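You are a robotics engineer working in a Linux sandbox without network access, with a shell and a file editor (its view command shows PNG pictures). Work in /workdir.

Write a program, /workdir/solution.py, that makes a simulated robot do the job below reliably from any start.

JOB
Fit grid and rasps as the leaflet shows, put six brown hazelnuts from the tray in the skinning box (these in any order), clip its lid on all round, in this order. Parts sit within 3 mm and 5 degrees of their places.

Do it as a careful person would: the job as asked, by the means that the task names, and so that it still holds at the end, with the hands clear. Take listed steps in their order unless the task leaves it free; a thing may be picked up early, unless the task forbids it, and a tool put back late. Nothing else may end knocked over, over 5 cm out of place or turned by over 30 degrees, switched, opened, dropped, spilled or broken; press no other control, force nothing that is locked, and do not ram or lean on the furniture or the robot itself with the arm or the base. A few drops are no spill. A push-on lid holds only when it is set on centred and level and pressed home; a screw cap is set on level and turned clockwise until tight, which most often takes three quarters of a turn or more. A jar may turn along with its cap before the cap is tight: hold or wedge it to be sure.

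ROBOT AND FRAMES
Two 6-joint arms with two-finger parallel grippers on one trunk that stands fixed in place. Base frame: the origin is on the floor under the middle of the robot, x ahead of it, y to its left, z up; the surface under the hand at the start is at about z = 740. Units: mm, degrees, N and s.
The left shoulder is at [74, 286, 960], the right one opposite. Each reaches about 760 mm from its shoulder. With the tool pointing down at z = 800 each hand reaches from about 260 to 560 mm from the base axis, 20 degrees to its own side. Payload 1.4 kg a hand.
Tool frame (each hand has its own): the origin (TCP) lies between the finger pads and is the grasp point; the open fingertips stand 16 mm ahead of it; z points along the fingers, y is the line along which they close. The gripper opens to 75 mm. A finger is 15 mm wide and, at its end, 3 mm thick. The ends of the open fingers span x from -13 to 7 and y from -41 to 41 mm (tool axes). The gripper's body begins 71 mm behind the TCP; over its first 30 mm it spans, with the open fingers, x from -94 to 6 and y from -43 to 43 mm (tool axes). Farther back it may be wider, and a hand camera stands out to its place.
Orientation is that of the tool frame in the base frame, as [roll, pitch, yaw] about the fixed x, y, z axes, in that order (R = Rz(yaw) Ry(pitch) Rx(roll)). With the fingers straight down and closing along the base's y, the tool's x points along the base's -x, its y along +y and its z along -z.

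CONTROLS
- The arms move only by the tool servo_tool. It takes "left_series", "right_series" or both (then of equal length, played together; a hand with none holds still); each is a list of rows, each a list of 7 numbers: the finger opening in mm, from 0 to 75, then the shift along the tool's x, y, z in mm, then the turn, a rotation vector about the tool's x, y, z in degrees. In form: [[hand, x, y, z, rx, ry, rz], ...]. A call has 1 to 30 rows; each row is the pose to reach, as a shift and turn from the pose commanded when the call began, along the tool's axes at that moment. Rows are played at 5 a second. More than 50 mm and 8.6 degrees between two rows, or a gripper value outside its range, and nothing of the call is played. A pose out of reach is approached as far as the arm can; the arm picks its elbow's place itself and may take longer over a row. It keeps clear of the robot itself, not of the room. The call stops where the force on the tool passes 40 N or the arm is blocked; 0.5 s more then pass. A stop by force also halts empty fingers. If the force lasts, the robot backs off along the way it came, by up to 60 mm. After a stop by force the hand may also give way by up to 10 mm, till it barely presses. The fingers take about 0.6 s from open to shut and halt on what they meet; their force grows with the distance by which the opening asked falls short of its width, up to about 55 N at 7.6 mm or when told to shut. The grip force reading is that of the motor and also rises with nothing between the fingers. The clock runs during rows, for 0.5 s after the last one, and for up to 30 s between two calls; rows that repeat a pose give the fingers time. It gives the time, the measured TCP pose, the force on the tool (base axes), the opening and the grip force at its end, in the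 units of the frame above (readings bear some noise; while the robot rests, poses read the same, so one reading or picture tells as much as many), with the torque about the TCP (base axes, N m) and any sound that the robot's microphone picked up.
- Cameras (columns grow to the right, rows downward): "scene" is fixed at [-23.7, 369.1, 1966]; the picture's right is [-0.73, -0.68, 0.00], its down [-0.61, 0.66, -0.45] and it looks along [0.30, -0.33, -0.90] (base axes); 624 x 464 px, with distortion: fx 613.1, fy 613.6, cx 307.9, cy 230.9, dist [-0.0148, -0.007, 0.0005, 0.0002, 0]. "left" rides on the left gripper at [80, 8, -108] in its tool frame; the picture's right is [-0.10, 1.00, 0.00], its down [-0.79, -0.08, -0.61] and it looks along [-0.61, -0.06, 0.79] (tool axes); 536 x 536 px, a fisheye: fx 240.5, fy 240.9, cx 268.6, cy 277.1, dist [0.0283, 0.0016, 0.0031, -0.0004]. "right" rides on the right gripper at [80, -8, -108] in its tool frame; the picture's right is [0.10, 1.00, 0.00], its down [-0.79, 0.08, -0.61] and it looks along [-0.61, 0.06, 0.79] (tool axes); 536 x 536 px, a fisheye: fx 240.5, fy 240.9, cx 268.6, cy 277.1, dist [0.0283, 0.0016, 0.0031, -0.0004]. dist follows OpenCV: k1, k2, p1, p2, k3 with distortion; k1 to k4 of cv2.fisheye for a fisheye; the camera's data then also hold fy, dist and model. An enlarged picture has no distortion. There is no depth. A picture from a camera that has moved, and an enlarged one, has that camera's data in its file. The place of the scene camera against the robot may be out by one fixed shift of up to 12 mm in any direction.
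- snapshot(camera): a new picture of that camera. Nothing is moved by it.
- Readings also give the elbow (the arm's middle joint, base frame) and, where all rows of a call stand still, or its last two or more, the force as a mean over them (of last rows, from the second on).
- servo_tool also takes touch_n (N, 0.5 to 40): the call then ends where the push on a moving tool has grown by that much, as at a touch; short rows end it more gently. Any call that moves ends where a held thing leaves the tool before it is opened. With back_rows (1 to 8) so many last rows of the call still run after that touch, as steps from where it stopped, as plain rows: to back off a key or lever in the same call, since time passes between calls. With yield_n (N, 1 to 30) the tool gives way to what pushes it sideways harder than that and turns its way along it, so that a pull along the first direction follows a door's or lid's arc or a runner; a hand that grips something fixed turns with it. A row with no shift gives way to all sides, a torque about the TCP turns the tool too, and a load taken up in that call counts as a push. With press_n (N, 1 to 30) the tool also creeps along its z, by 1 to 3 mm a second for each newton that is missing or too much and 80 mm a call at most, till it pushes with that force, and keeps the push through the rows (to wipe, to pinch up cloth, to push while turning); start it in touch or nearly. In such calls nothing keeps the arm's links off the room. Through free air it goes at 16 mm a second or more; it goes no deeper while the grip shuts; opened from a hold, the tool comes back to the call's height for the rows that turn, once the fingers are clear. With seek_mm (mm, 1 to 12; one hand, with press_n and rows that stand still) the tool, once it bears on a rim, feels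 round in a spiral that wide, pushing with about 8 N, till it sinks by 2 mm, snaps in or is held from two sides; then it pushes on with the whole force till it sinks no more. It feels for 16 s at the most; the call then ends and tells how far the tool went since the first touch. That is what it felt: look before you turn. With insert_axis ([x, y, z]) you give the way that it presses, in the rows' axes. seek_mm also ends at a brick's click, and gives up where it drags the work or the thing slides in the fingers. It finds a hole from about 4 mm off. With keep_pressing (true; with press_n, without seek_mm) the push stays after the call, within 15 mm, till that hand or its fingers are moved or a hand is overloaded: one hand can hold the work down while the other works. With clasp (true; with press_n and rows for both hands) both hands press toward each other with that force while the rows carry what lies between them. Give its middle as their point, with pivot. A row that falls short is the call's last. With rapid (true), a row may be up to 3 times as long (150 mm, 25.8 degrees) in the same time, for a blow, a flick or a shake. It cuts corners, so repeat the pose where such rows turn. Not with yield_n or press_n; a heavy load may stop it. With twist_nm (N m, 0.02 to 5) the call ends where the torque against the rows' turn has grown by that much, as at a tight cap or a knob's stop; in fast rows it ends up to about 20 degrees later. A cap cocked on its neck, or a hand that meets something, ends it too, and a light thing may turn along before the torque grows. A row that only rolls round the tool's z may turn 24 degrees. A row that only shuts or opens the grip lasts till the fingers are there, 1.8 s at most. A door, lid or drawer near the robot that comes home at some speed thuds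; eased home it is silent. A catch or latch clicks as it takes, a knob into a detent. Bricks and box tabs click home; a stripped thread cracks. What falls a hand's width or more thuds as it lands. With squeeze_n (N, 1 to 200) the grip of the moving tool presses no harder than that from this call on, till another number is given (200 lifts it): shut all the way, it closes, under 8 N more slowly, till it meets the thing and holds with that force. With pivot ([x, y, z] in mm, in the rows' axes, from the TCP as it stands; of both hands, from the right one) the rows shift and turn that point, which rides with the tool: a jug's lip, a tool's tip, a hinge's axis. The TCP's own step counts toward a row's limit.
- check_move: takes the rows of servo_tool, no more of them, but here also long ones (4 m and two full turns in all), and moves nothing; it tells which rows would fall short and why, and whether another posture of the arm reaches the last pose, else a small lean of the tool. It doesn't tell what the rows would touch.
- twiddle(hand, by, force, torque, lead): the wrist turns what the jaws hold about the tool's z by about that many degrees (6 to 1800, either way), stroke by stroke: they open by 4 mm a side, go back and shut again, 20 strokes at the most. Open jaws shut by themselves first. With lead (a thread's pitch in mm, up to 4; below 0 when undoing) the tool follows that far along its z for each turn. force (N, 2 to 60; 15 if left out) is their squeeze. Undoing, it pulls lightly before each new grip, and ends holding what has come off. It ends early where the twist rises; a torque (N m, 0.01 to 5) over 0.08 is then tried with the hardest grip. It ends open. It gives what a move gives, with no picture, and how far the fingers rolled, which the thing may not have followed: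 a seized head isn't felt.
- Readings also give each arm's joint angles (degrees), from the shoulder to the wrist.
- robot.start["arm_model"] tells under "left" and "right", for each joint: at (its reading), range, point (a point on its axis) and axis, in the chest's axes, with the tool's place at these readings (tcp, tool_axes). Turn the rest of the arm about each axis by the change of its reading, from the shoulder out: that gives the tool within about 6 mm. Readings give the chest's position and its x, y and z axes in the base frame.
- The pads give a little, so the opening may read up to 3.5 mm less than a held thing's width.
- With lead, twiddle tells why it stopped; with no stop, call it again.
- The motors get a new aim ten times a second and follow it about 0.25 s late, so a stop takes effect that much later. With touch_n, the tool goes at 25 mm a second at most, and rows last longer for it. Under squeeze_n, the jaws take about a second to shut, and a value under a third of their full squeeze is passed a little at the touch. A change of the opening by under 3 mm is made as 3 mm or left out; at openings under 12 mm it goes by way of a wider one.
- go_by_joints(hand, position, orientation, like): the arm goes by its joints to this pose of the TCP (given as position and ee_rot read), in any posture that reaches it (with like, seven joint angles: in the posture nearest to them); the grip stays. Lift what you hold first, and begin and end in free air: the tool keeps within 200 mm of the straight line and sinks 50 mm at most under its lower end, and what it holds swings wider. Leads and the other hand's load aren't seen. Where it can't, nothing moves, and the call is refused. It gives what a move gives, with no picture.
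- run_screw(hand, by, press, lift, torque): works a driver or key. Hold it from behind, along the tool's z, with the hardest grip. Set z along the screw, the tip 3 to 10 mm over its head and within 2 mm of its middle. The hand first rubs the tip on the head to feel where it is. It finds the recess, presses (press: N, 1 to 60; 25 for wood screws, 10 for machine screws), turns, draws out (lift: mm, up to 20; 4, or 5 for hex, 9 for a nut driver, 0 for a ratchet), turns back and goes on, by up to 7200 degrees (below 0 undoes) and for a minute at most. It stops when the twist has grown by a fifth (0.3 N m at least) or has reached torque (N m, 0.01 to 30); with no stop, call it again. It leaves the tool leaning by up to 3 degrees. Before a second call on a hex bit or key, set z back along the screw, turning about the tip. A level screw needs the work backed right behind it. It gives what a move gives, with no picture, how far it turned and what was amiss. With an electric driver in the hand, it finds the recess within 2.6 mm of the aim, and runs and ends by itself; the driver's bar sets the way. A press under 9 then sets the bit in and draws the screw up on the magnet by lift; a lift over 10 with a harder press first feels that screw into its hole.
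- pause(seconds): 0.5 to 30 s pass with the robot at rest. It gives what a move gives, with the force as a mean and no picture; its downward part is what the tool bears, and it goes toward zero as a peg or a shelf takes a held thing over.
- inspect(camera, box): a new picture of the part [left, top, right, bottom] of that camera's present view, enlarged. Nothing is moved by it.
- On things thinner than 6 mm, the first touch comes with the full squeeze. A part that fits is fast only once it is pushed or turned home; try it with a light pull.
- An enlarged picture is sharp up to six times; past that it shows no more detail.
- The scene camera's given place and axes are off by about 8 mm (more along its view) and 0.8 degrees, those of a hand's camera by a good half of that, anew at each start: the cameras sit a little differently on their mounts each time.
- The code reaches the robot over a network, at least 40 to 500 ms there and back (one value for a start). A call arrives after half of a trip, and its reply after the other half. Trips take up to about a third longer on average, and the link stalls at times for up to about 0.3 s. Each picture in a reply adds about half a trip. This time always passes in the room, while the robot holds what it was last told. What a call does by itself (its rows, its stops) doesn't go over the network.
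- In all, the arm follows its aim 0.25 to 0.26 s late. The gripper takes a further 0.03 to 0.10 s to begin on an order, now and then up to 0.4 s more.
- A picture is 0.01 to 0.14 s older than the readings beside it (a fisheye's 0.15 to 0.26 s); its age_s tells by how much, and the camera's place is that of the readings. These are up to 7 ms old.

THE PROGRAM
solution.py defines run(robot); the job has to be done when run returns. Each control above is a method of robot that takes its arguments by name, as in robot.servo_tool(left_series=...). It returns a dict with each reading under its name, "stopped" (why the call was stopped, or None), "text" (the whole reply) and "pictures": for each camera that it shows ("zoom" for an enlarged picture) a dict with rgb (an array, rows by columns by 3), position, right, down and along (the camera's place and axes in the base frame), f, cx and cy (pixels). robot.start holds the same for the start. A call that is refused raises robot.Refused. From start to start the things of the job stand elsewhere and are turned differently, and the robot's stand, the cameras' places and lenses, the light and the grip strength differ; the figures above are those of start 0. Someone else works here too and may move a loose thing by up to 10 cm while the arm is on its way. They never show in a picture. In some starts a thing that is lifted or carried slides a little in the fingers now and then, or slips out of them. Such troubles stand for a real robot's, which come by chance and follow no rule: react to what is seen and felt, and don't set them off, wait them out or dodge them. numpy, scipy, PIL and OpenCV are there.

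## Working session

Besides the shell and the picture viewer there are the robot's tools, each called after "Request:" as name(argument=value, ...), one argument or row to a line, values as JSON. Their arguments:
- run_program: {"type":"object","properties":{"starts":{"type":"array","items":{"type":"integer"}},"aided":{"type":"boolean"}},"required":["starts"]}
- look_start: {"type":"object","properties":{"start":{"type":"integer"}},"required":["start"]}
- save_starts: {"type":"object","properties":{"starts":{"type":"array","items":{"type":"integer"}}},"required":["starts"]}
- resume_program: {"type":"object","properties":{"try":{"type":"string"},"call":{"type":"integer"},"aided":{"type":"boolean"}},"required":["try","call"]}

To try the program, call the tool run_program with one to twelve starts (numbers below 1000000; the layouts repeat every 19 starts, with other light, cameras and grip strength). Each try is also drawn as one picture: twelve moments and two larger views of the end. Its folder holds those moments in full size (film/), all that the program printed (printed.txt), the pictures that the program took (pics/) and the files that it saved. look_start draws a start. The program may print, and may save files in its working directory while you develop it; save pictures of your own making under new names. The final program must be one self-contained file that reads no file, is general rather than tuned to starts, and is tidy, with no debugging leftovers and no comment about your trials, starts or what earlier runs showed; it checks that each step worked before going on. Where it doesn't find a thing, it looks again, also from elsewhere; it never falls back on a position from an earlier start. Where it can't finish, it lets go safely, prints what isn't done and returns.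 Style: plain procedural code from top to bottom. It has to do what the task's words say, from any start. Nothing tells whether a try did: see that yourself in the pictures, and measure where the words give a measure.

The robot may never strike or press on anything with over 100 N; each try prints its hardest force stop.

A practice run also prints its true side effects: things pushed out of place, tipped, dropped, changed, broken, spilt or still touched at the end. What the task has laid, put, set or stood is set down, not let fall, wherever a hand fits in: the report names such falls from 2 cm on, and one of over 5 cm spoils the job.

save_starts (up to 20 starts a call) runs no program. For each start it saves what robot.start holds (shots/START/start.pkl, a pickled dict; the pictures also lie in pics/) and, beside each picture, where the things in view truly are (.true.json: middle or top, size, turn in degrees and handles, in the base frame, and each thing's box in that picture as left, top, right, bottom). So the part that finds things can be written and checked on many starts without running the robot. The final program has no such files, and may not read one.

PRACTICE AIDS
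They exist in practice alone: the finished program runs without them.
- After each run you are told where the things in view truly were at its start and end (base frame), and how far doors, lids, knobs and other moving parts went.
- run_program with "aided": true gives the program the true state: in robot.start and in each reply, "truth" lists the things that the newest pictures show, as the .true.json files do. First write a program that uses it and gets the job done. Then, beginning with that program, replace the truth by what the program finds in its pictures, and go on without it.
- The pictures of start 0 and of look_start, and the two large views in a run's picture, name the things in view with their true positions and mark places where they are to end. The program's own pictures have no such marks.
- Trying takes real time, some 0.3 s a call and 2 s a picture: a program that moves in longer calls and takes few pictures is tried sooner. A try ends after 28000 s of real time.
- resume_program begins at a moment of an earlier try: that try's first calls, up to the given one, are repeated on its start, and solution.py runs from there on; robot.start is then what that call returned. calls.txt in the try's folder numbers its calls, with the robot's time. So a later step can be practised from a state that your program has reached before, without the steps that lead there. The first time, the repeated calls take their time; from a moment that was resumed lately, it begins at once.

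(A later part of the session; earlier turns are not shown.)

```bash
cd /workdir && cat src/g_look.py src/h_find.py
```

```text
# ------------------------------------------------------------------ looking

def take_picture(hand, points=None, margin=12):
    """A picture from a hand's camera, enlarged round the given points of the room where that gains detail."""
    lens, picture = arms[hand]["lens"], None
    if points is not None:
        pixels = project(lens, apply(inv(camera_pose(hand)), points))
        centre = np.array([lens["cx"], lens["cy"]])
        low, high = np.clip([pixels.min(0) - margin, pixels.max(0) + margin], centre - 200, centre + 200)
        half = max((high - low).max() / 2, 40)
        middle = np.clip((low + high) / 2, centre - 200 + half, centre + 200 - half)
        if half < 160:
            box = [int(v) for v in (*(middle - half), *(middle + half))]
            picture = state["robot"].inspect(camera=hand, box=box)["pictures"]["zoom"]
    picture = picture or state["robot"].snapshot(camera=hand)["pictures"][hand]
    camera = camera_pose(hand)
    grippers = [faces_of(apply(inv(camera) @ tool_pose(owner), solid)) for owner in SIDE
                for solid in finger_solids(arms[owner]["gap"]) + [block((-100, 8), (-62, 62), (-200, -58))]]
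    return situate(dict(picture, hand=hand, q=arms[hand]["q"], grippers=grippers,
                        float=picture["rgb"].astype(np.float32)))


def situate(picture):
    """Notes in a picture where, by the present estimate, its camera stood and where the box's walls veil it."""
    camera = camera_pose(picture["hand"], picture["q"])
    picture.update(pose=camera, veil=solids_of(things.keys() & {"box"}, camera))
    return picture


def solids_of(names, camera, margin=0.0):
    return [faces_of(apply(inv(camera) @ T, block(*sides))) - (0, 0, 0, margin) for T, sides in blocks_of(names)]


def silhouette(picture, names, margin=0.0):
    mask = np.zeros(picture["rgb"].shape[:2], np.uint8)
    for T, sides in blocks_of(names):
        points = block_skin(*np.sort(sides) + (-margin, margin), 25)
        pixels = project(picture, apply(inv(picture["pose"]) @ T, points))
        cv2.fillConvexPoly(mask, cv2.convexHull(np.clip(pixels, -9999, 9999).round().astype(np.int32)), 1)
    return cv2.dilate(mask, np.ones((3, 3)))


def model_of(name):
    return things[name].get("model", MODELS[kind_of(name)])


def screens_for(picture, name):
    """The solids, in the camera's frame, that may hide a thing: the two grippers and the other parts."""
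    others = [other for other in things if other != name and kind_of(other) in ("grid", "rasp", "rack", "lid")]
    box = solids_of(things.keys() & {"box"}, picture["pose"], 2.0) if name in RASPS else []
    return picture["grippers"] + solids_of(others, picture["pose"]) + box


def measure(picture, name, least=0.62):
    """Fits a thing to a picture near where it is expected, and corrects the estimate. Gives the fit's merit."""
    def predict(errors):
        return inv(camera_pose(picture["hand"], picture["q"], errors)) @ pose_of(name, errors)

    model, screens = model_of(name), screens_for(picture, name)
    cover = uncertainty(predict) + np.diag([0.7, 0.7, 0.7, 0.3, 0.3, 0.3]) ** 2
    poses = [predict(state["errors"])]
    if norm(poses[0][:3, 3]) > picture["f"]:
        model = model.get("rough", model)
    if np.trace(cover) > 8:
        poses.append(search(picture, model, poses[0], np.linalg.cholesky(cover), screens)[0])
    reaches = (2.5, 2, 1.2, 1.2) if "rough" in model else (4, 3, 2, 1.2, 1.2)
    fit = max((refine(picture, model, T, cover, screens, reaches) for T in poses), key=lambda fit: fit["share"])
    return fit["merit"] if fit["share"] > least and fit["merit"] > 20 * model["clear"] and absorb(predict, fit) else 0


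def picture_of(hand, name):
    return take_picture(hand, apply(pose_of(name), model_of(name)["corners"]))


def track(picture, name):
    """Measures a thing that may have been nudged along the table. Gives the fit's merit."""
    mover = "box" if things[name]["carrier"] == "box" else name
    for spread in (0.4, 4.0):
        before = state["cover"].copy()
        loosen(mover, spread * np.array([1, 1, 0, 0, 0, 0.6]), shift(*pose_of(mover)[:3, 3]))
        merit = measure(picture, name)
        if merit:
            return merit
        state["cover"] = before
    return 0


def sees_box(picture):
    """Measures the box or, where its clear walls are too faint, the grid in it. Tells whether either is there."""
    return track(picture, "box") > 0 or is_fitted("grid") and track(picture, "grid") > 80


def look_at_box(hand):
    """A picture of the box, which has to show it in its place unless surveys have just found it there."""
    picture = picture_of(hand, "box")
    require(sees_box(picture) or is_hidden(picture, "box") or state["setbacks"] > 1, "the box isn't where it was")
    return situate(picture)


def spots_on(name, a, b, height):
    return apply(pose_of(name), block(np.arange(-a, a + 1, 1.5), np.arange(-b, b + 1, 1.5), (height,)))


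def track_nut(picture):
    spots = spots_on("nut", 10, 10, 0)
    found = find_nuts([picture], spots, "brown") or find_nuts([picture], spots, "reddish")
    if found:
        believe("nut", shift(*found[0]), FREE)
    return bool(found)


def is_hidden(picture, name):
    T = inv(picture["pose"]) @ pose_of(name)
    return len(visible_edges(picture, model_of(name), T, screens_for(picture, name), True)["pixel"]) < 14


def look_at(hand, name):
    """Measures a thing in a new picture, which has to show it where it is expected unless it is hidden."""
    if name in in_box() and "lid" not in in_box():
        look_at_box(hand)
    if name != "box":
        picture = picture_of(hand, name)
        found = track_nut(picture) if name == "nut" else track(picture, name) or is_hidden(picture, name)
        require(found, f"the {name} isn't where it was")


def find_camera(hand):
    """Measures where the camera sits on its mount, from a picture of the fingertips."""
    def predict(errors):
        return inv(camera_mount(hand, errors))

    picture = take_picture(hand, apply(tool_pose(hand), block((-30, 7), (-48, 48), (-25, 16))))
    model = make_model("dark", finger_solids(arms[hand]["gap"]), piece=4.0)
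    T = predict(state["errors"])
    screens = [faces_of(apply(T, block((-100, 8), (-70, 70), (-130, -22))))]
    cover = uncertainty(predict) + np.diag([0.5, 0.5, 0.5, 0.05, 0.05, 0.05]) ** 2
    T = search(picture, model, T, np.linalg.cholesky(cover), screens, (5, 2.5))[0]
    fit = refine(picture, model, T, cover, screens, (2, 1.2, 0.8, 0.8))
    return fit["share"] > 0.75 and absorb(predict, fit)


def view(T, hands=SIDE, roll=None):
    """Takes a camera close to a pose, straight above it or with the wrist rolled as told. Gives the hand."""
    yaw, tilt, lean, back = combinations(range(0, 360, 15), range(-20, 50, 10), (-20, 0, 20), (90, 120, 160, 220, 300))
    place = T[:2, 3]
    poses = shift(*place, TABLE + 35) @ pinch(yaw, tilt, 16) @ spin(X, lean) @ shift(-30, 0, -back)
    choices = []
    for hand in hands:
        cost = abs(back - 110) / 30 + np.where(poses[:, 2, 3] > TABLE + 110, 0, np.inf)
        if roll is None:
            cost += norm((poses @ camera_mount(hand))[:, :2, 3] - place, axis=1) / 15
        else:
            cost += ((joints_for(hand, poses)[:, 5] - roll) / 30) ** 2
        cost = awkwardness(hand, poses, arms[hand]["opening"], obstacles(), cost)
        choices.append((cost.min(), hand, cost.argmin()))
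    cost, hand, k = min(choices)
    require(np.isfinite(cost), "no camera can get near enough")
    park(OTHER[hand])
    travel(hand, poses[k])
    return hand


# ------------------------------------------------------------------ finding the things

FLAT = np.array([1, 1, 0.02, 0.02, 0.02, 0.8])
FREE = np.ones(6)
VOXEL = 4.0
SPACE = np.stack(np.meshgrid(np.arange(100, 900, VOXEL), np.arange(-600, 760, VOXEL),
                             TABLE + np.arange(0, 116, VOXEL), indexing="ij"), -1).astype(np.float32)


def filled(xs, ys, zs, spacing):
    return block(*(np.linspace(low, high, 1 + int(np.ceil((high - low) / spacing))) for low, high in (xs, ys, zs)))


def outline(a, b, z, spacing):
    corners = block((-a, a), (-b, b), (z,))[[0, 1, 3, 2]]
    return np.vstack([spaced(corners[k - 1], corners[k], spacing)[1:-1] for k in range(4)])


def probes(colour, height, inside, outside):
    """Points that have a thing's colour and points round it that have not; each group weighs the same."""
    weights = [np.full(len(group), sign / len(group) / len(groups))
               for sign, groups in ((1, inside), (-1, outside)) for group in groups]
    return dict(colour=colour, height=height, points=np.vstack(inside + outside), weights=np.concatenate(weights))


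def on_hinges(xs, ys):
    return np.vstack([apply(hinge, block(xs, half * np.array(ys), (1,))) for hinge, half in HINGES])


PROBES = dict(
    grid=probes("teal", 10, [outline(58, 46, 10, 16), filled((-40, 40), (-30, 30), (10, 10), 20)],
                [outline(71, 58, 10, 16)]),
    lid=probes("teal", 24, [on_hinges((4, 18), (-0.7, 0.7)), on_hinges((11,), (-0.6, -0.2, 0.2, 0.6)),
                            filled((-26, 26), (0, 0), (16, 30), 14)],
               [outline(65, 35, 8, 25), on_hinges((34,), (-0.5, 0.5)), on_hinges((12,), (-1.3, 1.3))]),
    box=probes("pale", 32, [outline(79, 49, 66, 20), outline(79, 49, 4, 20)],
               [outline(97, 67, 70, 20), outline(93, 63, 0, 20)]),
    tray=probes("pale", 8, [outline(82, 67, 12, 20), outline(70, 55, 4, 20)], [outline(98, 83, 12, 20)]),
    rack=probes("walnut", 8, [outline(50, 35, 8, 14), filled((-30, 30), (-20, 20), (8, 8), 20)],
                [outline(62, 47, 8, 14)]),
    leaflet=probes("pale", 16, [filled((8, 8), (-200, 200), (8, 8), 20),
                                apply(spin(Y, 35), block((0,), (-200, 200), (30, 60, 90, 120)))],
                   [filled((-12, -12), (-200, 200), (0, 0), 20), block((0, 20, 40), (-225, 225), (0,))]))


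def sightlines(picture):
    """Notes the number of the pixel that shows each point of the space, or 0 where a gripper or its load hides it."""
    loads = solids_of(held_by("left") + held_by("right"), situate(picture)["pose"], 5)
    coarse = SPACE[::3, ::3, ::3]
    shown = in_view(picture, coarse.reshape(-1, 3) + VOXEL, loads)[1].reshape(coarse.shape[:3])
    picture["cells"] = shown[np.ix_(*(np.arange(n) // 3 for n in SPACE.shape[:3]))].astype(np.int32)
    for cells, slab in zip(picture["cells"], SPACE):
        column, row = project(picture, apply(inv(picture["pose"]), slab)).round().astype(int).T
        cells *= np.ravel_multi_index((row.T, column.T), picture["rgb"].shape[:2], "clip")
    return picture


def evidence(pictures, colour):
    """For each point of the space over the table, how well the pictures agree that it has the colour."""
    total, count, least = np.float32([[0], [0], [1]])
    for picture in pictures:
        like = cv2.GaussianBlur(colour_map(picture, colour), (0, 0), 1.2).ravel()[picture["cells"]]
        shown = picture["cells"] > 0
        total, count, least = total + like * shown, count + shown, np.minimum(least, np.where(shown, like, least))
    doubt = np.maximum(0.3, min(2, len(pictures)) - count)
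    return (0.7 * total + 0.3 * least * count + 0.5 * doubt * (colour == "pale")) / (count + doubt)


def scatter(spots, weights, count):
    """Upright poses, turned at random, on spots drawn by their weights."""
    random, chance = np.random.default_rng(0), weights.ravel().astype(float) ** 4 + 1e-9
    spots = spots.reshape(-1, 3)[random.choice(len(chance), count, p=chance / chance.sum())]
    return shift(*spots.T) @ spin(Z, random.uniform(0, 360, count))


def climb(rate, poses, freedom, least, most, symmetric=False):
    """Improves the best poses by ever smaller random steps. Gives the distinct ones that rate above the least."""
    random, scores = np.random.default_rng(0), in_batches(rate, poses, 3000)
    for count, size in ((800, 9), (500, 7), (300, 5), (200, 4), (200, 3), (150, 2), (150, 2), (150, 1)):
        poses = poses[np.argsort(-scores)[:count]]
        steps = random.normal(0, size, (16 * len(poses), 6)) * freedom
        steps[::16] = 0
        tries = np.repeat(poses, 16, 0) @ step_pose(steps)
        scores = in_batches(rate, tries, 3000).reshape(-1, 16)
        poses, scores = tries[16 * np.arange(len(poses)) + scores.argmax(1)], scores.max(1)
    found = []
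    while len(found) < most and scores.max() > least:
        found.append(poses[scores.argmax()])
        alike = (poses[:, :3, :2] * found[-1][:3, :2]).sum((1, 2))
        near = norm((poses - found[-1])[:, :3, 3], axis=1) < 15
        scores[near & ((abs(alike) if symmetric else alike) > 1.9)] = least
    return found


def guesses(kind, pictures, heights=(0,), freedom=(1, 1, 0, 0, 0, 0.8)):
    """The likeliest poses of a thing that stands at one of the heights, clear of the large things on the table."""
    def rate(poses):
        cells = np.rint((apply(poses, probe["points"]) - SPACE[0, 0, 0]) / VOXEL).astype(int)
        cells = np.ravel_multi_index(np.moveaxis(cells, -1, 0), volume.shape, "clip")
        scores = volume.ravel()[cells] @ probe["weights"]
        for place in taken:
            scores *= norm((poses - place)[:, :3, 3] * (1, 1, 8), axis=1) > 90
        if kind == "leaflet":
            away = (poses - pose_of("box"))[:, :3, 3]
            scores *= (poses[:, 0, 0] > 0.8) & ((away * poses[:, :3, 0]).sum(1) > 45) & (norm(away, axis=1) < 380)
        return scores

    probe = PROBES[kind]
    taken = [pose_of(name) for name in ("grid", "lid", "box", "tray")
             if name != kind and name in things and not things[name]["carrier"]]
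    volume = evidence(pictures, probe["colour"])
    poses = [scatter(SPACE[:, :, 0] + height * UP, volume[:, :, round((height + probe["height"]) / VOXEL)], 60000)
             for height in heights]
    return climb(rate, np.concatenate(poses), freedom, 0.15, 8 if kind == "tray" else 4, True)


def rasp_guesses(pictures, others):
    """The poses at which a rasp explains most orange that the other rasps don't, and covers least else."""
    def rate(poses):
        total = 0.0
        for picture, gain in zip(pictures, gains):
            local = inv(picture["pose"]) @ poses
            facing = abs(unit(np.einsum("nji,nj->ni", local[:, :3, :3], local[:, :3, 3])))
            for points, areas in parts:
                total += sample(gain, project(picture, apply(local, points))).mean(1) * (facing @ areas)
        lowest = apply(poses, MODELS["rasp"]["corners"] - 28 * UP)[..., 2].min(1) - TABLE + 1
        resting = ramp(lowest, -14, 0) * (0.7 + 0.3 * ramp(lowest, 25, 9))
        return total * resting * (0.8 + 0.2 * ramp(tilt_of(poses), 30, 0))

    parts = [(filled((0, 0), (-46, 46), (-23, 23), 12), (5712, 224, 408)),
             (filled((8, 19), (0, 0), (6, 24), 10), (0, 400, 80))]
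    gains = []
    for picture in pictures:
        orange = colour_map(picture, "orange")
        hidden = np.max([colour_map(picture, colour) for colour in ("dark", "walnut", "glare")], 0)
        hidden = np.maximum(hidden, silhouette(picture, ["box"]))
        gain = orange - (1 - orange) ** 2 * (1.6 - 1.1 * hidden)
        gain = np.minimum(gain, 1 - silhouette(picture, others))
        gains.append(np.pad(cv2.GaussianBlur(gain, (0, 0), 1.0)[1:-1, 1:-1], 1))
    poses = scatter(SPACE, evidence(pictures, "orange"), 24000)
    poses[:12000] = poses[:12000] @ spin(Y, np.tile((0, 0, -90, 56), 3000))
    poses[12000:, :3, :3] = Rotation.random(12000, 0).as_matrix()
    found = climb(rate, poses, FREE, 800, 3)
    if found:
        flips = np.array(found)[:, None] @ step_pose(np.c_[np.zeros((4, 3)), 180 * np.eye(4, 3)])
        found = climb(rate, np.repeat(flips.reshape(-1, 4, 4), 5, 0), 0.4 * FREE, 800, 4)
    return [T @ shift(z=-28) for T in found]


def remeasure(picture, name):
    """Measures a thing in a picture that was taken earlier, in another posture."""
    forget_play(picture["hand"], 0)
    merit = measure(situate(picture), name, 0.62 if "box" in things else 0.85)
    forget_play(picture["hand"], 0)
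    return merit


def settle_on(name, pictures, poses, spread, witness=None):
    """Believes the pose at which most edges of a thing, or of what rides on it, are found. Tells whether any are."""
    def estimate():
        return {key: state[key].copy() for key in ("errors", "cover")}, {key: dict(things[key]) for key in things}

    def restore(errors, beliefs):
        state.update({key: errors[key].copy() for key in errors})
        things.clear()
        things.update({key: dict(beliefs[key]) for key in beliefs})

    results = [(25, estimate())]
    for T in poses:
        believe(name, T, spread)
        nearest = sorted(pictures, key=lambda picture: norm((picture["pose"] - T)[:3, 3]))[:5]
        merit = sum(remeasure(picture, witness or name) for picture in nearest)
        results.append((merit * 0.97 ** len(results), estimate()))
        restore(*results[0][1])
    best = max(results, key=lambda result: result[0])
    restore(*best[1])
    return best is not results[0]


def survey_pictures():
    """Pictures of the whole table from three places with each hand; each survey takes them from other places."""
    pictures, random = [], np.random.default_rng(state["surveys"])
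    for hand in SIDE:
        park(OTHER[hand])
        if not held_by(hand):
            arms[hand]["opening"] = 75.0
        for k in range(len(LOOKOUTS)):
            travel(hand, shift(*random.uniform(-20, 30, 2) * (state["surveys"] > 0)) @ lookout(hand, k))
            pictures.append(take_picture(hand))
    state["surveys"] += 1
    return [sightlines(picture) for picture in pictures]


def align_cameras(pictures):
    """Makes the first pictures agree with each other, by the lid and the grid that stand out in each of them."""
    for name in ("lid", "grid"):
        for picture in pictures:
            if settle_on(name, [picture], guesses(name, [picture])[:1], (30, 30, 0.2, 0.1, 0.1, 6)):
                break
        for other in pictures:
            if name in things and other is not picture:
                remeasure(other, name)
        for picture in pictures:
            sightlines(picture)


def as_before(name, poses):
    """The pose that a thing had, and new poses turned the way round that is nearest to it."""
    if name not in things:
        return poses
    before = pose_of(name)
    return [before] + [T @ spin(Z, 180 * (T[:3, 0] @ before[:3, 0] < 0)) for T in poses]


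def is_inside(name):
    return np.all(abs(apply(inv(pose_of("box")) @ pose_of(name), (0, 0, 20))) < (85, 55, 88))


def lay_in_box(name):
    """Lets a part ride with the box if it lies over it."""
    if np.all(abs(apply(inv(pose_of("box")) @ pose_of(name), (0, 0, 20))[:2]) < (85, 55)):
        believe(name, pose_of(name), FREE, "box")


def find_box(pictures):
    witness = "lid" if "lid" in in_box() else "box"
    poses = guesses("box", pictures) + (guesses("lid", pictures, (65,)) if witness == "lid" else [])
    poses = [upright(T) for T in as_before("box", poses)]
    found = settle_on("box", pictures, poses, 5 * FLAT, witness)
    if witness == "lid" and not found:
        del things["lid"]
    require(found, "the box isn't found")


def find_flat_part(name, pictures):
    if not settle_on(name, pictures, as_before(name, guesses(name, pictures)), 5 * FLAT):
        require(settle_on(name, pictures, guesses(name, pictures, (8, 28, 48, 68), FREE), 4 * FREE),
                f"the {name} isn't found")
    lay_in_box(name)


def find_tray(pictures):
    """Tells the tray from other pale things by the nuts in it."""
    def nuts_in(T):
        spots = apply(T, filled((-75, 75), (-60, 60), (9, 9), 3))
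        return sum(len(find_nuts(pictures, spots, colour)) for colour in ("reddish", "dark"))

    trays = guesses("tray", pictures)
    counts = [nuts_in(T) for T in trays]
    trays = [T @ spin(Z, yaw) for T, count in zip(trays, counts) for yaw in (0, 90) if count >= max(3, *counts) - 1]
    settle_on("tray", pictures, as_before("tray", trays[:4]), 5 * FLAT)
    require("tray" in things, "the tray isn't found")


def find_surroundings(pictures):
    """Finds the rack and the leaflet, which the hands have to keep off."""
    racks = [upright(T) @ spin(Z, yaw) for T in guesses("rack", pictures)[:3] for yaw in (0, 90, 180, 270)]
    before = [pose_of("rack")] if "rack" in things else []
    if not settle_on("rack", pictures, before + racks, 10 * FLAT) and racks:
        believe("rack", racks[0], FLAT)
    for T in guesses("leaflet", pictures)[:1]:
        state["leaflet"] = upright(T)


def find_rasps(pictures):
    """Finds the loose rasps, each in turn with the other set aside, first from afar and then from close by."""
    def guess(name):
        poses = rasp_guesses(pictures, (things.keys() & RASPS) - {name})
        require(poses, f"the {name} isn't found")
        believe(name, poses[0], 4 * FREE)
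        return poses

    loose = [name for name in RASPS if not carrier_of(name)]
    for name in loose:
        things.pop(name, None)
    for name in loose + loose[:-1]:
        guess(name)
    if state["calibrated"]:
        for name, roll in itertools.product(loose, (None, 50)):
            hand = view(pose_of(name), free_hands(), roll)
            pictures = pictures + [sightlines(take_picture(hand))]
        for name in loose:
            require(settle_on(name, pictures, guess(name), 3 * FREE), f"the {name} isn't found")
        for name, T in zip(loose, sorted(map(pose_of, loose), key=lambda T: tilt_of(T) < 45)):
            believe(name, T, 2 * FREE)  # a lying rasp goes first, while both seats are free
            lay_in_box(name)


def check_box():
    """Looks into the box, from more sides if need be, and forgets the parts that aren't where they were put."""
    pictures, missing = [], set(held_by("box"))
    for name in held_by("box"):
        seats = [pose_of("box") @ seat for seat in SEATS[kind_of(name)] if is_seated(name, seat)]
        believe(name, seats[0] if seats else pose_of(name), (2 if seats else 5) * FREE, "box")
    for roll in (None, 60, -60):
        pictures.append(look_at_box(view(pose_of("box"), free_hands(), roll)))
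        missing -= {name for name in held_by("box") if measure(pictures[-1], name)}
        if not missing and all(is_seated(name) for name in held_by("box")):
            break
    for name in missing:
        del things[name]
    return pictures[0]


def survey():
    """Looks over the whole table and finds the box and, unless a load hides the view, the loose parts."""
    pictures = survey_pictures()
    if "box" not in things:
        align_cameras(pictures)
    find_box(pictures)
    find_tray(pictures)
    find_surroundings(pictures)
    if held_by("box") and "lid" not in in_box():
        pictures.append(sightlines(check_box()))
    if len(free_hands()) == 2 or not things.keys() >= PARTS:
        for name in ("grid", "lid"):
            if not carrier_of(name):
                find_flat_part(name, pictures)
        find_rasps([sightlines(picture) for picture in pictures])
    if "table" not in state:
        points = np.vstack([apply(pose_of(name), thing_points(name)) for name in things])
        state["table"] = ConvexHull(points[:, :2]).equations


def calibrate():
    """Learns each arm's errors from close looks at the grid and the box with the wrist rolled both ways."""
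    for hand in SIDE:
        for kind in ("zero", "sag", "foot"):
            reset((hand, kind), ARM_ERRORS[kind][1], state["errors"][SLOT[hand, kind]])
        arms[hand]["opening"] = 16
        seen = [measure(picture_of(view(pose_of(name), [hand], roll), name), name) > 0
                for name, roll in (("grid", 0), ("box", -60), ("box", 60), ("grid", 30))]
        require(find_camera(hand) + sum(seen) > 3, f"the {hand} camera doesn't find the things from close by")
    state["calibrated"] = True
    del state["table"]
    survey()
```

```bash
cd /workdir && sed -n 1,400p src/i_steps.py
```

```text
# ------------------------------------------------------------------ ways to hold the parts

EITHER_WAY = spin(Z, np.array([0, 180]))
SEATS = dict(grid=EITHER_WAY @ shift(z=4), rasp=EITHER_WAY @ shift(-70, 0, 4), lid=EITHER_WAY @ shift(z=65))
STOOD_UP = spin(Y, -71) @ shift(27, 0, -42)  # where fingers that span a rasp lying on its fin bring it as they shut
NUDGES = ((0, 0), (0, 0), (1, 1), (-1, -1), (1, -1), (-1, 1), (2, 0), (-2, 0), (0, 2), (0, -2))
NUTS = 6
BOX_SAG = 8.0  # how far an arm gives way, at least, under the weight of the box


def pinch(yaw, tilt, depth):
    """Tool poses that pinch the origin from above with the fingertips that far beyond it."""
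    return spin(Z, yaw) @ spin(Y, -tilt) @ DOWN @ shift(-1, 0, depth - 16)


def grips(poses, cost, width, opening, slack, scoop=False):
    """A family of grips: the width held, the opening to come with, how much wider to open when letting go,
    and whether the fingertips sweep along the table and stand the thing up."""
    return dict(poses=poses, cost=cost, width=width, opening=opening, slack=slack, scoop=scoop,
                rise=STOOD_UP if scoop else np.eye(4))


def post_grips():
    yaw, tilt = combinations(range(0, 360, 15), (0, 10, 20, 30, 40, 48))
    return [grips(shift(z=39) @ pinch(yaw, tilt, 10), (tilt / 40) ** 2, 13, 34, 12)]


def handle_grips():
    yaw, tilt = combinations((0, 180), range(-30, 46, 5))
    return [grips(shift(z=25) @ pinch(yaw, tilt, 8), (tilt / 20) ** 2, 14, 38, 20),
            grips(shift(z=24) @ pinch(yaw + 90, tilt, 7), 2 + (tilt / 30) ** 2, 60, 75, 14)]


def wall_grips():
    end, along, yaw, tilt = combinations((0, 180), (-33, 33), (-90, 90), range(0, 51, 10))
    return [grips(spin(Z, end) @ shift(84, along, 65) @ pinch(yaw, tilt, 5), (tilt / 40) ** 2, 2, 18, 16)]


def rasp_grips():
    along, yaw, tilt = combinations((-32, -25, -16, 16, 25, 32), (-90, 90), range(-30, 46, 10))
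    plate = grips(shift(0, along, 50) @ pinch(yaw, tilt, 6), (tilt / 35) ** 2 + abs(along) / 30, 4, 26, 5)
    out, yaw, tilt = combinations((0, 1), (0, 180), range(-130, 131, 5))
    fin = grips(shift(14 + 5 * out, 0, 45 + 7 * out) @ pinch(yaw, tilt, 6 + 4 * out), 0.5 + abs(tilt) / 50 + 3 * out,
                4, 26, 14)
    along, yaw, tilt = combinations((-36, -28, -20, -14, 14, 20, 28, 36), (-90, 90), range(-40, 41, 5))
    edges = grips(shift(0, along, 51) @ pinch(yaw, tilt, 0), 6 + (tilt / 35) ** 2, 4, 67, 5, scoop=True)
    for family in plate, fin:
        free = distance_to(apply(family["poses"], hand_points(12)), thing_blocks("rasp", np.eye(4)))
        family.update(poses=family["poses"][free > 2], cost=family["cost"][free > 2])
    return [plate, fin, edges]


def nut_grips():
    """Shallow pinches, so that the fingertips stay off the tray and don't set the other nuts rolling."""
    yaw, tilt = combinations(range(0, 360, 15), (0, 10, 20, 30, 40))
    poses = shift(z=tilt / 25) @ pinch(yaw, tilt, -0.5)
    return [grips(poses, (tilt / 40) ** 2, 16, 28, 5), grips(poses, 4 + (tilt / 40) ** 2, 16, 23, 5)]


GRIPS = dict(grid=post_grips(), lid=handle_grips(), box=wall_grips(), rasp=rasp_grips(), nut=nut_grips())


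def reach_cost(hand, poses):
    """Cost of tool poses for nearness to joint limits, with the way in along the fingers and the way up."""
    room = np.min([joint_room(joints_for(hand, T)) for T in (poses, poses @ shift(z=-50), shift(z=90) @ poses)], 0)
    return np.where(room > 1, 20 / (abs(room) + 4), np.inf)


def grip_cost(hand, family, T, blocks, cost=0.0, opening=None):
    """Cost of each grip on a thing at pose T."""
    poses = T @ family["poses"]
    return awkwardness(hand, poses, opening or family["opening"], blocks, cost + reach_cost(hand, poses) / 4)


def pick_cost(hand, family, name, cost):
    return grip_cost(hand, family, pose_of(name) @ family["rise"], obstacles(name), cost)


def free_seats(name):
    rivals = [other for other in held_by("box") if other != name and kind_of(other) == kind_of(name)]
    return np.array([seat for seat in SEATS[kind_of(name)] if not any(is_seated(other, seat) for other in rivals)])


def seat_costs(hand, name, family):
    return np.array([grip_cost(hand, family, pose_of("box") @ seat, obstacles(name), 0.0, family["width"])
                     for seat in free_seats(name)])


def suits_box(name, family):
    """Cost of each grip, infinite where the hand has no room in the box while it seats the part."""
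    hands = apply(pose_of("box") @ free_seats(name)[0] @ family["poses"], hand_points(family["width"]))
    free = distance_to(hands, blocks_of(set(in_box()) - {name}))
    return np.where(free > 1.5, family["cost"] + 4 / np.maximum(free, 1.5), np.inf)


def detour_cost(family):
    """Cost of each grip on a rasp that has to be gripped anew. It should leave the other hand room at the upper
    edge or, after setbacks, come from above so that the rasp can be stood on the table."""
    if state["setbacks"] == 3:
        return 30 + 10 * family["poses"][:, 2, 2]
    hands = apply(family["poses"], hand_points(family["width"]))
    takers = [hand_blocks(shift(0, 28 * side, 50) @ pinch(90 * side, 0, 6), 26) for side in (1, -1)]
    return 30 - np.minimum(np.max([distance_to(hands, blocks) for blocks in takers], 0), 20) / 2


def best_grip(name, later):
    """The hand, family and grip that suit a thing best where it lies, counting the cost of what comes later."""
    choices = []
    for hand, family in itertools.product(SIDE, GRIPS[kind_of(name)]):
        cost = pick_cost(hand, family, name, family["cost"] + later(hand, family))
        choices.append((cost.min(), hand, family, family["rise"] @ family["poses"][cost.argmin()]))
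    cost, *choice = min(choices, key=lambda choice: choice[0])
    return choice if np.isfinite(cost) else None


# ------------------------------------------------------------------ taking, carrying and setting down

def close_on(name, hand, family, grip):
    """Closes in on a thing, looking twice on the way, and shuts the fingers on it."""
    arms[hand]["opening"] = family["opening"]
    travel(hand, pose_of(name) @ grip @ shift(z=-50))
    look_at(hand, name)
    slide(hand, pose_of(name) @ grip @ shift(z=-24))
    look_at(hand, name)
    settle(hand, pose_of(name) @ grip)
    if family["scoop"]:
        slide(hand, shift(z=-10) @ pose_of(name) @ grip)
    set_fingers(hand, 0, squeeze_n=15 if name == "nut" else 200)
    arms[hand].update(width=arms[hand]["gap"], slack=family["slack"])
    if family["scoop"] and arms[hand]["gap"] > 48:  # the rasp hasn't stood up and is held by both edges
        return
    require(abs(arms[hand]["gap"] + 0.7 - family["width"]) < 2.6 + family["width"] / 20, f"the {name} was missed")
    if family["scoop"]:
        believe(name, tool_pose(hand) @ inv(grip) @ STOOD_UP, FREE)


def take(name, later):
    """Grips a thing with the hand that suits best, and gives that hand."""
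    choice = best_grip(name, later)
    require(choice, f"no hand can get at the {name}")
    park(OTHER[choice[0]])
    close_on(name, *choice)
    return choice[0]


def lift(name, hand):
    things[name]["rest"] = pose_of(name)
    height = 80 if name in in_box() else 45 if name in RASPS else 20
    believe(name, pose_of(name), np.full(6, 0.3), hand)
    loosen(name, (1, 1, 1, 2, 2, 2), tool_pose(hand))
    slide(hand, shift(z=height) @ tool_pose(hand))
    watch(hand, name)


def slippage(picture, name):
    """Measures a held thing, trying how far it may have slid between the pads. Gives how far it has."""
    before, errors, cover, results = pose_of(name), state["errors"], state["cover"], []
    for spread, weight in ((0.3, 1.0), (2, 0.95), (5, 0.9), (12, 0.85)):
        state.update(errors=errors.copy(), cover=cover.copy())
        loosen(name, spread * np.array([1, 0.3, 1, 0.5, 2, 0.5]), tool_pose(picture["hand"]) @ shift(z=8))
        results.append((weight * measure(picture, name), dict(errors=state["errors"], cover=state["cover"])))
    merit, estimate = max(results, key=lambda result: result[0])
    state.update(estimate)
    require(merit, f"the {name} isn't seen in the fingers")
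    return norm(step_of(inv(before) @ pose_of(name)))


def watch(hand, name):
    """Measures how a thing sits in the fingers, and again if it has slid."""
    require(arms[hand]["gap"] > arms[hand]["width"] / 2, f"the {name} has slipped out")
    for _ in range(3):
        if slippage(picture_of(hand, name), name) < 2:
            return
        believe(name, pose_of(name), FREE, hand)


def carrying(hand, name, T):
    """The tool pose that brings a held thing to pose T."""
    return T @ inv(pose_of(name)) @ tool_pose(hand)


def present_grip(hand, name):
    return grips(carrying(hand, name, np.eye(4))[None], 0.0, arms[hand]["gap"], arms[hand]["gap"], 0)


def let_go(hand, onto=None, way=None):
    slide(hand, tool_pose(hand))
    set_fingers(hand, min(75.0, arms[hand]["gap"] + arms[hand]["slack"]))
    for name in held_by(hand):
        believe(name, pose_of(name), np.ones(6), onto)
    slide(hand, tool_pose(hand) @ shift(z=-50) if way is None else way @ tool_pose(hand))


def hand_over(hand, name):
    """Passes a held part to the other hand, in a grip that suits its seat. Tells whether there was a way to."""
    taker, choices = OTHER[hand], []
    places = shift(*np.random.default_rng(0).uniform((300, -120, TABLE + 140), (460, 120, TABLE + 280), (6000, 3)).T)
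    places[:, :3, :3] = Rotation.random(len(places), 0).as_matrix()
    offers = awkwardness(hand, carrying(hand, name, places), 75, obstacles(name), most=600)
    places, offers = places[np.isfinite(offers)], offers[np.isfinite(offers)]
    for family in [family for family in GRIPS[kind_of(name)] if not family["scoop"]]:
        poses = pose_of(name) @ family["poses"]
        apart = distance_to(apply(poses, hand_points(family["opening"])), arm_blocks(hand)[2:])
        later = family["cost"] + seat_costs(taker, name, family).min(0)
        later += np.where(apart > 6, 80 / np.maximum(apart, 6), np.inf) + 3 * poses[:, :3, 2] @ tool_pose(hand)[:3, 2]
        for grip, cost in zip(family["poses"][np.isfinite(later)], later[np.isfinite(later)]):
            costs = cost + offers + reach_cost(taker, places @ grip) + reach_cost(hand, carrying(hand, name, places))
            choices += [(costs[k], places[k], family, grip) for k in np.argsort(costs)[:5] if np.isfinite(costs[k])]
    for _, place, family, grip in sorted(choices, key=lambda choice: choice[0]):
        blocks = obstacles(name) + arm_blocks(hand, joints_for(hand, carrying(hand, name, place)))[:2]
        if clearance(taker, joints_for(taker, place @ grip @ shift(z=np.array([0, -50]))), 75, blocks).min() > 35:
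            park(taker)
            travel(hand, carrying(hand, name, place))
            watch(hand, name)
            close_on(name, taker, family, grip)
            let_go(hand, taker)
            park(hand)
            watch(taker, name)
            return True
    return False


def on_table(points):
    return (points[..., :2] @ state["table"][:, :2].T + state["table"][:, 2]).max((-1, -2)) < 0


def free_places(name, attitude):
    """Poses on free parts of the table in which a thing rests in the given attitude."""
    x, y, yaw = combinations(range(240, 700, 30), range(-450, 451, 30), range(0, 360, 20))
    corners = np.vstack([block(*sides) for sides in BULK[kind_of(name)]])
    resting = apply(attitude, corners)
    places = shift(x, y, TABLE) @ spin(Z, yaw) @ shift(*-resting.mean(0)[:2], -resting[:, 2].min()) @ attitude
    places = places[on_table(apply(places, 0.8 * corners))]
    points, blocks = thing_points(name)[::3], beside(name)
    return places[in_batches(lambda part: distance_to(apply(part, points), blocks), places, 1000) > 8]


def place_for(hand, name):
    """Where to set a held part on the table, if possible so that a hand can take it from there to its seat."""
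    held, blocks = present_grip(hand, name), obstacles(name)
    attitudes = [rest for rest in [things[name]["rest"]] if tilt_of(rest) > 45] + [spin(Y, -1.5 * (name in RASPS))]
    for attitude in attitudes[::-1 if state["setbacks"] == 3 else 1]:
        places = free_places(name, attitude)
        poses = shift(z=10) @ places @ held["poses"]
        costs = awkwardness(hand, poses, held["width"] + 12, blocks, reach_cost(hand, poses) / 4, 2500)
        if np.isfinite(costs).any():
            break
    places, costs = places[np.isfinite(costs)], costs[np.isfinite(costs)]
    require(len(places), f"there is no place to put the {name} down")
    again = np.full(len(places), 50.0)
    for taker, family in itertools.product(SIDE, GRIPS[kind_of(name)]):
        later = suits_box(name, family) + np.minimum(seat_costs(taker, name, family).min(0), 20)
        later = np.minimum(later, detour_cost(family))
        poses = (places[:, None] @ family["poses"][later < 25]).reshape(-1, 4, 4)
        if len(poses):
            cost = (costs[:, None] + later[later < 25]).ravel() + reach_cost(taker, poses)
            cost = awkwardness(taker, poses, family["opening"], blocks, cost, 1500)
            again = np.minimum(again, cost.reshape(len(places), -1).min(1))
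    return places[np.argmin(again + costs)]


def put_down(hand, name):
    place = things[name]["rest"] if name == "nut" else place_for(hand, name)
    park(OTHER[hand])
    travel(hand, carrying(hand, name, shift(z=30) @ place))
    for height in range(15, -12, -6):
        if slide(hand, carrying(hand, name, shift(z=height) @ place), 3)[2] > 3:
            break
    arms[hand]["slack"] = 20
    let_go(hand)


# ------------------------------------------------------------------ sliding the box within reach

def box_places():
    """Poses to which the box can slide in a straight move, without touching a thing or leaving the table."""
    start = pose_of("box")
    x, y, yaw = combinations(range(-200, 201, 20), range(-120, 121, 20), range(-180, 181, 15))
    foot = block_skin((-88, 88), (-58, 58), (8, 9), 20)
    places = shift(x, y) @ start @ spin(Z, yaw)
    keep = on_table(apply(places, block((-80, 80), (-50, 50), (0,)))) | ((x == 0) & (y == 0))
    blocks = beside(*in_box())
    least = distance_to(apply(start, foot), blocks)
    for part in np.linspace(1, 0.125, 8):
        way = shift(part * x[keep], part * y[keep]) @ start @ spin(Z, part * yaw[keep])
        keep[keep] = distance_to(apply(way, foot), blocks) > min(14, least - 1)
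    return places[keep], np.c_[x, y, yaw][keep]


def slide_box(rate):
    """Slides the box, held by its topmost part, to the place that rates best."""
    def later(hand, family):
        seat = inv(pose_of("box")) @ pose_of(handle)
        halfway = shift(*moves[k, :2] / 2) @ pose_of("box") @ spin(Z, moves[k, 2] / 2)
        blocks = obstacles(*in_box()) + (thing_blocks("box", places[k]) if handle == "grid" else [])
        return grip_cost(hand, family, places[k] @ seat, blocks, reach_cost(hand, halfway @ seat @ family["poses"]) / 8)

    handle = next((name for name in ("lid", "grid") if is_fitted(name)), "box")
    places, moves = box_places()
    for k in np.argsort(rate(places) + norm(moves / (150, 150, 90), axis=1) + 4 * moves.any(1))[:200]:
        if not moves[k].any():
            return
        if best_grip(handle, later):
            hand = take(handle, later)
            state.setdefault("home", pose_of("box"))
            x, y, yaw = np.linspace(0, moves[k], 2 + int(norm(moves[k] / (8, 8, 4))))[1:].T
            miss = follow(hand, shift(x, y, -1) @ carrying(hand, "box", pose_of("box") @ spin(Z, yaw)))
            believe("box", upright(shift(*miss) @ places[k]), (5, 5, 0.1, 0.1, 0.1, 3))
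            let_go(hand)
            look_at(hand, handle)
            return


def bring_box_for(name):
    """Slides the box to where a hand can bring a part straight to its seat, or else to where both hands get there."""
    def seating(places, hand, family, cost):
        best = np.full(len(places), 30.0)
        for k, seat in itertools.product(np.argsort(cost), free_seats(name)):
            hope = cost[k] < best
            if hope.any():
                poses = places[hope] @ seat @ family["poses"][k]
                best[hope] = np.minimum(best[hope], cost[k] + reach_cost(hand, poses))
        return best

    def rate(places):
        best = np.min([seating(places, hand, family, pick_cost(hand, family, name, suits_box(name, family)))
                       for hand in SIDE for family in families], 0)
        passed = sum(seating(places, hand, families[0], suits_box(name, families[0])) for hand in SIDE)
        best = np.where(best < 30, best, 14 + passed / 2)
        far = sum(np.maximum(norm((places - FOOT[hand])[:, :2, 3], axis=1) - 470, 0) ** 2 for hand in SIDE)
        best += 30 * (distance_to(apply(places, block_skin((-85, 85), (-55, 55), (30, 70), 25)), way_in) < 10)
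        return best + (name != "grid") * (far / 50 ** 2 + (wrap(yaw_of(places) - 90, 180) / 50) ** 2)

    families = GRIPS[kind_of(name)]
    choice = best_grip(name, lambda hand, family: 0.0)
    way_in = hand_blocks(pose_of(name) @ choice[2], 30) if choice else [(pose_of(name), [(-130, 130)] * 3)]
    slide_box(rate)


# ------------------------------------------------------------------ the grid and the rasps

def fetch(name):
    """Takes a part so that it can be seated, laying it down anew where need be. Gives the hand and the seat."""
    def later(hand, family):
        return np.minimum(seat_costs(hand, name, family).min(0), detour_cost(family))

    for _ in range(4):
        if carrier_of(name) not in SIDE:
            bring_box_for(name)
            lift(name, take(name, later))
        hand = carrier_of(name)
        costs = seat_costs(hand, name, present_grip(hand, name))
        if np.isfinite(costs).any():
            return hand, free_seats(name)[costs.argmin()]
        if not hand_over(hand, name):
            put_down(hand, name)
    raise RuntimeError(f"no grip brings the {name} to its seat")


def lower_into_box(hand, name, seat, heights):
    """Lowers a held part onto its seat, lining it up anew at each height; where it catches, it tries beside."""
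    def goal(height):
        return carrying(hand, name, pose_of("box") @ shift(*nudges[0], height) @ seat)

    nudges = list(NUDGES)
    park(OTHER[hand])
    travel(hand, goal(heights[0]))
    k = 0
    while k + 1 < len(heights):
        watch(hand, name)
        if k < 2 and name != "lid":
            look_at_box(hand)
        else:
            sees_box(picture_of(hand, "box"))
        if norm((tool_pose(hand) - goal(0))[:2, 3]) > 2:
            slide(hand, goal(heights[k]))
        short = slide(hand, goal(heights[k + 1]), 3)[2]
        if short < max(4, heights[k] - heights[k + 1] - 12) or k + 2 == len(heights):
            k += 1
        else:
            nudges.pop(0)
            require(nudges, f"the {name} doesn't go in")
            k = max(k - 1, 0)
            if slide(hand, goal(heights[k]))[2] < -BOX_SAG:  # it is wedged, and can only go on down
                slide(hand, goal(0), 3)
                return


def work_down(hand, name, force):
    """Presses a held part down lightly while rocking it, so that it can't stay wedged above its seat."""
    pivot = shift(*tool_pose(hand)[:3, 3]) @ spin(Z, yaw_of(pose_of(name)))
    leans = 2.5 * np.array([(0, 0), (1, 0), (1, 0), (-1, 0), (-1, 0), (0, 1), (0, 1), (0, -1), (0, -1), (0, 0)])
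    poses = pivot @ spin(X, leans[:, 0]) @ spin(Y, leans[:, 1]) @ inv(pivot) @ tool_pose(hand)
    play(hand, joint_path([arms[hand]["aim"]] + [pushing(hand, T, -force * UP) for T in poses]))


def is_seated(name, seats=None):
    seats = SEATS[kind_of(name)] if seats is None else seats
```

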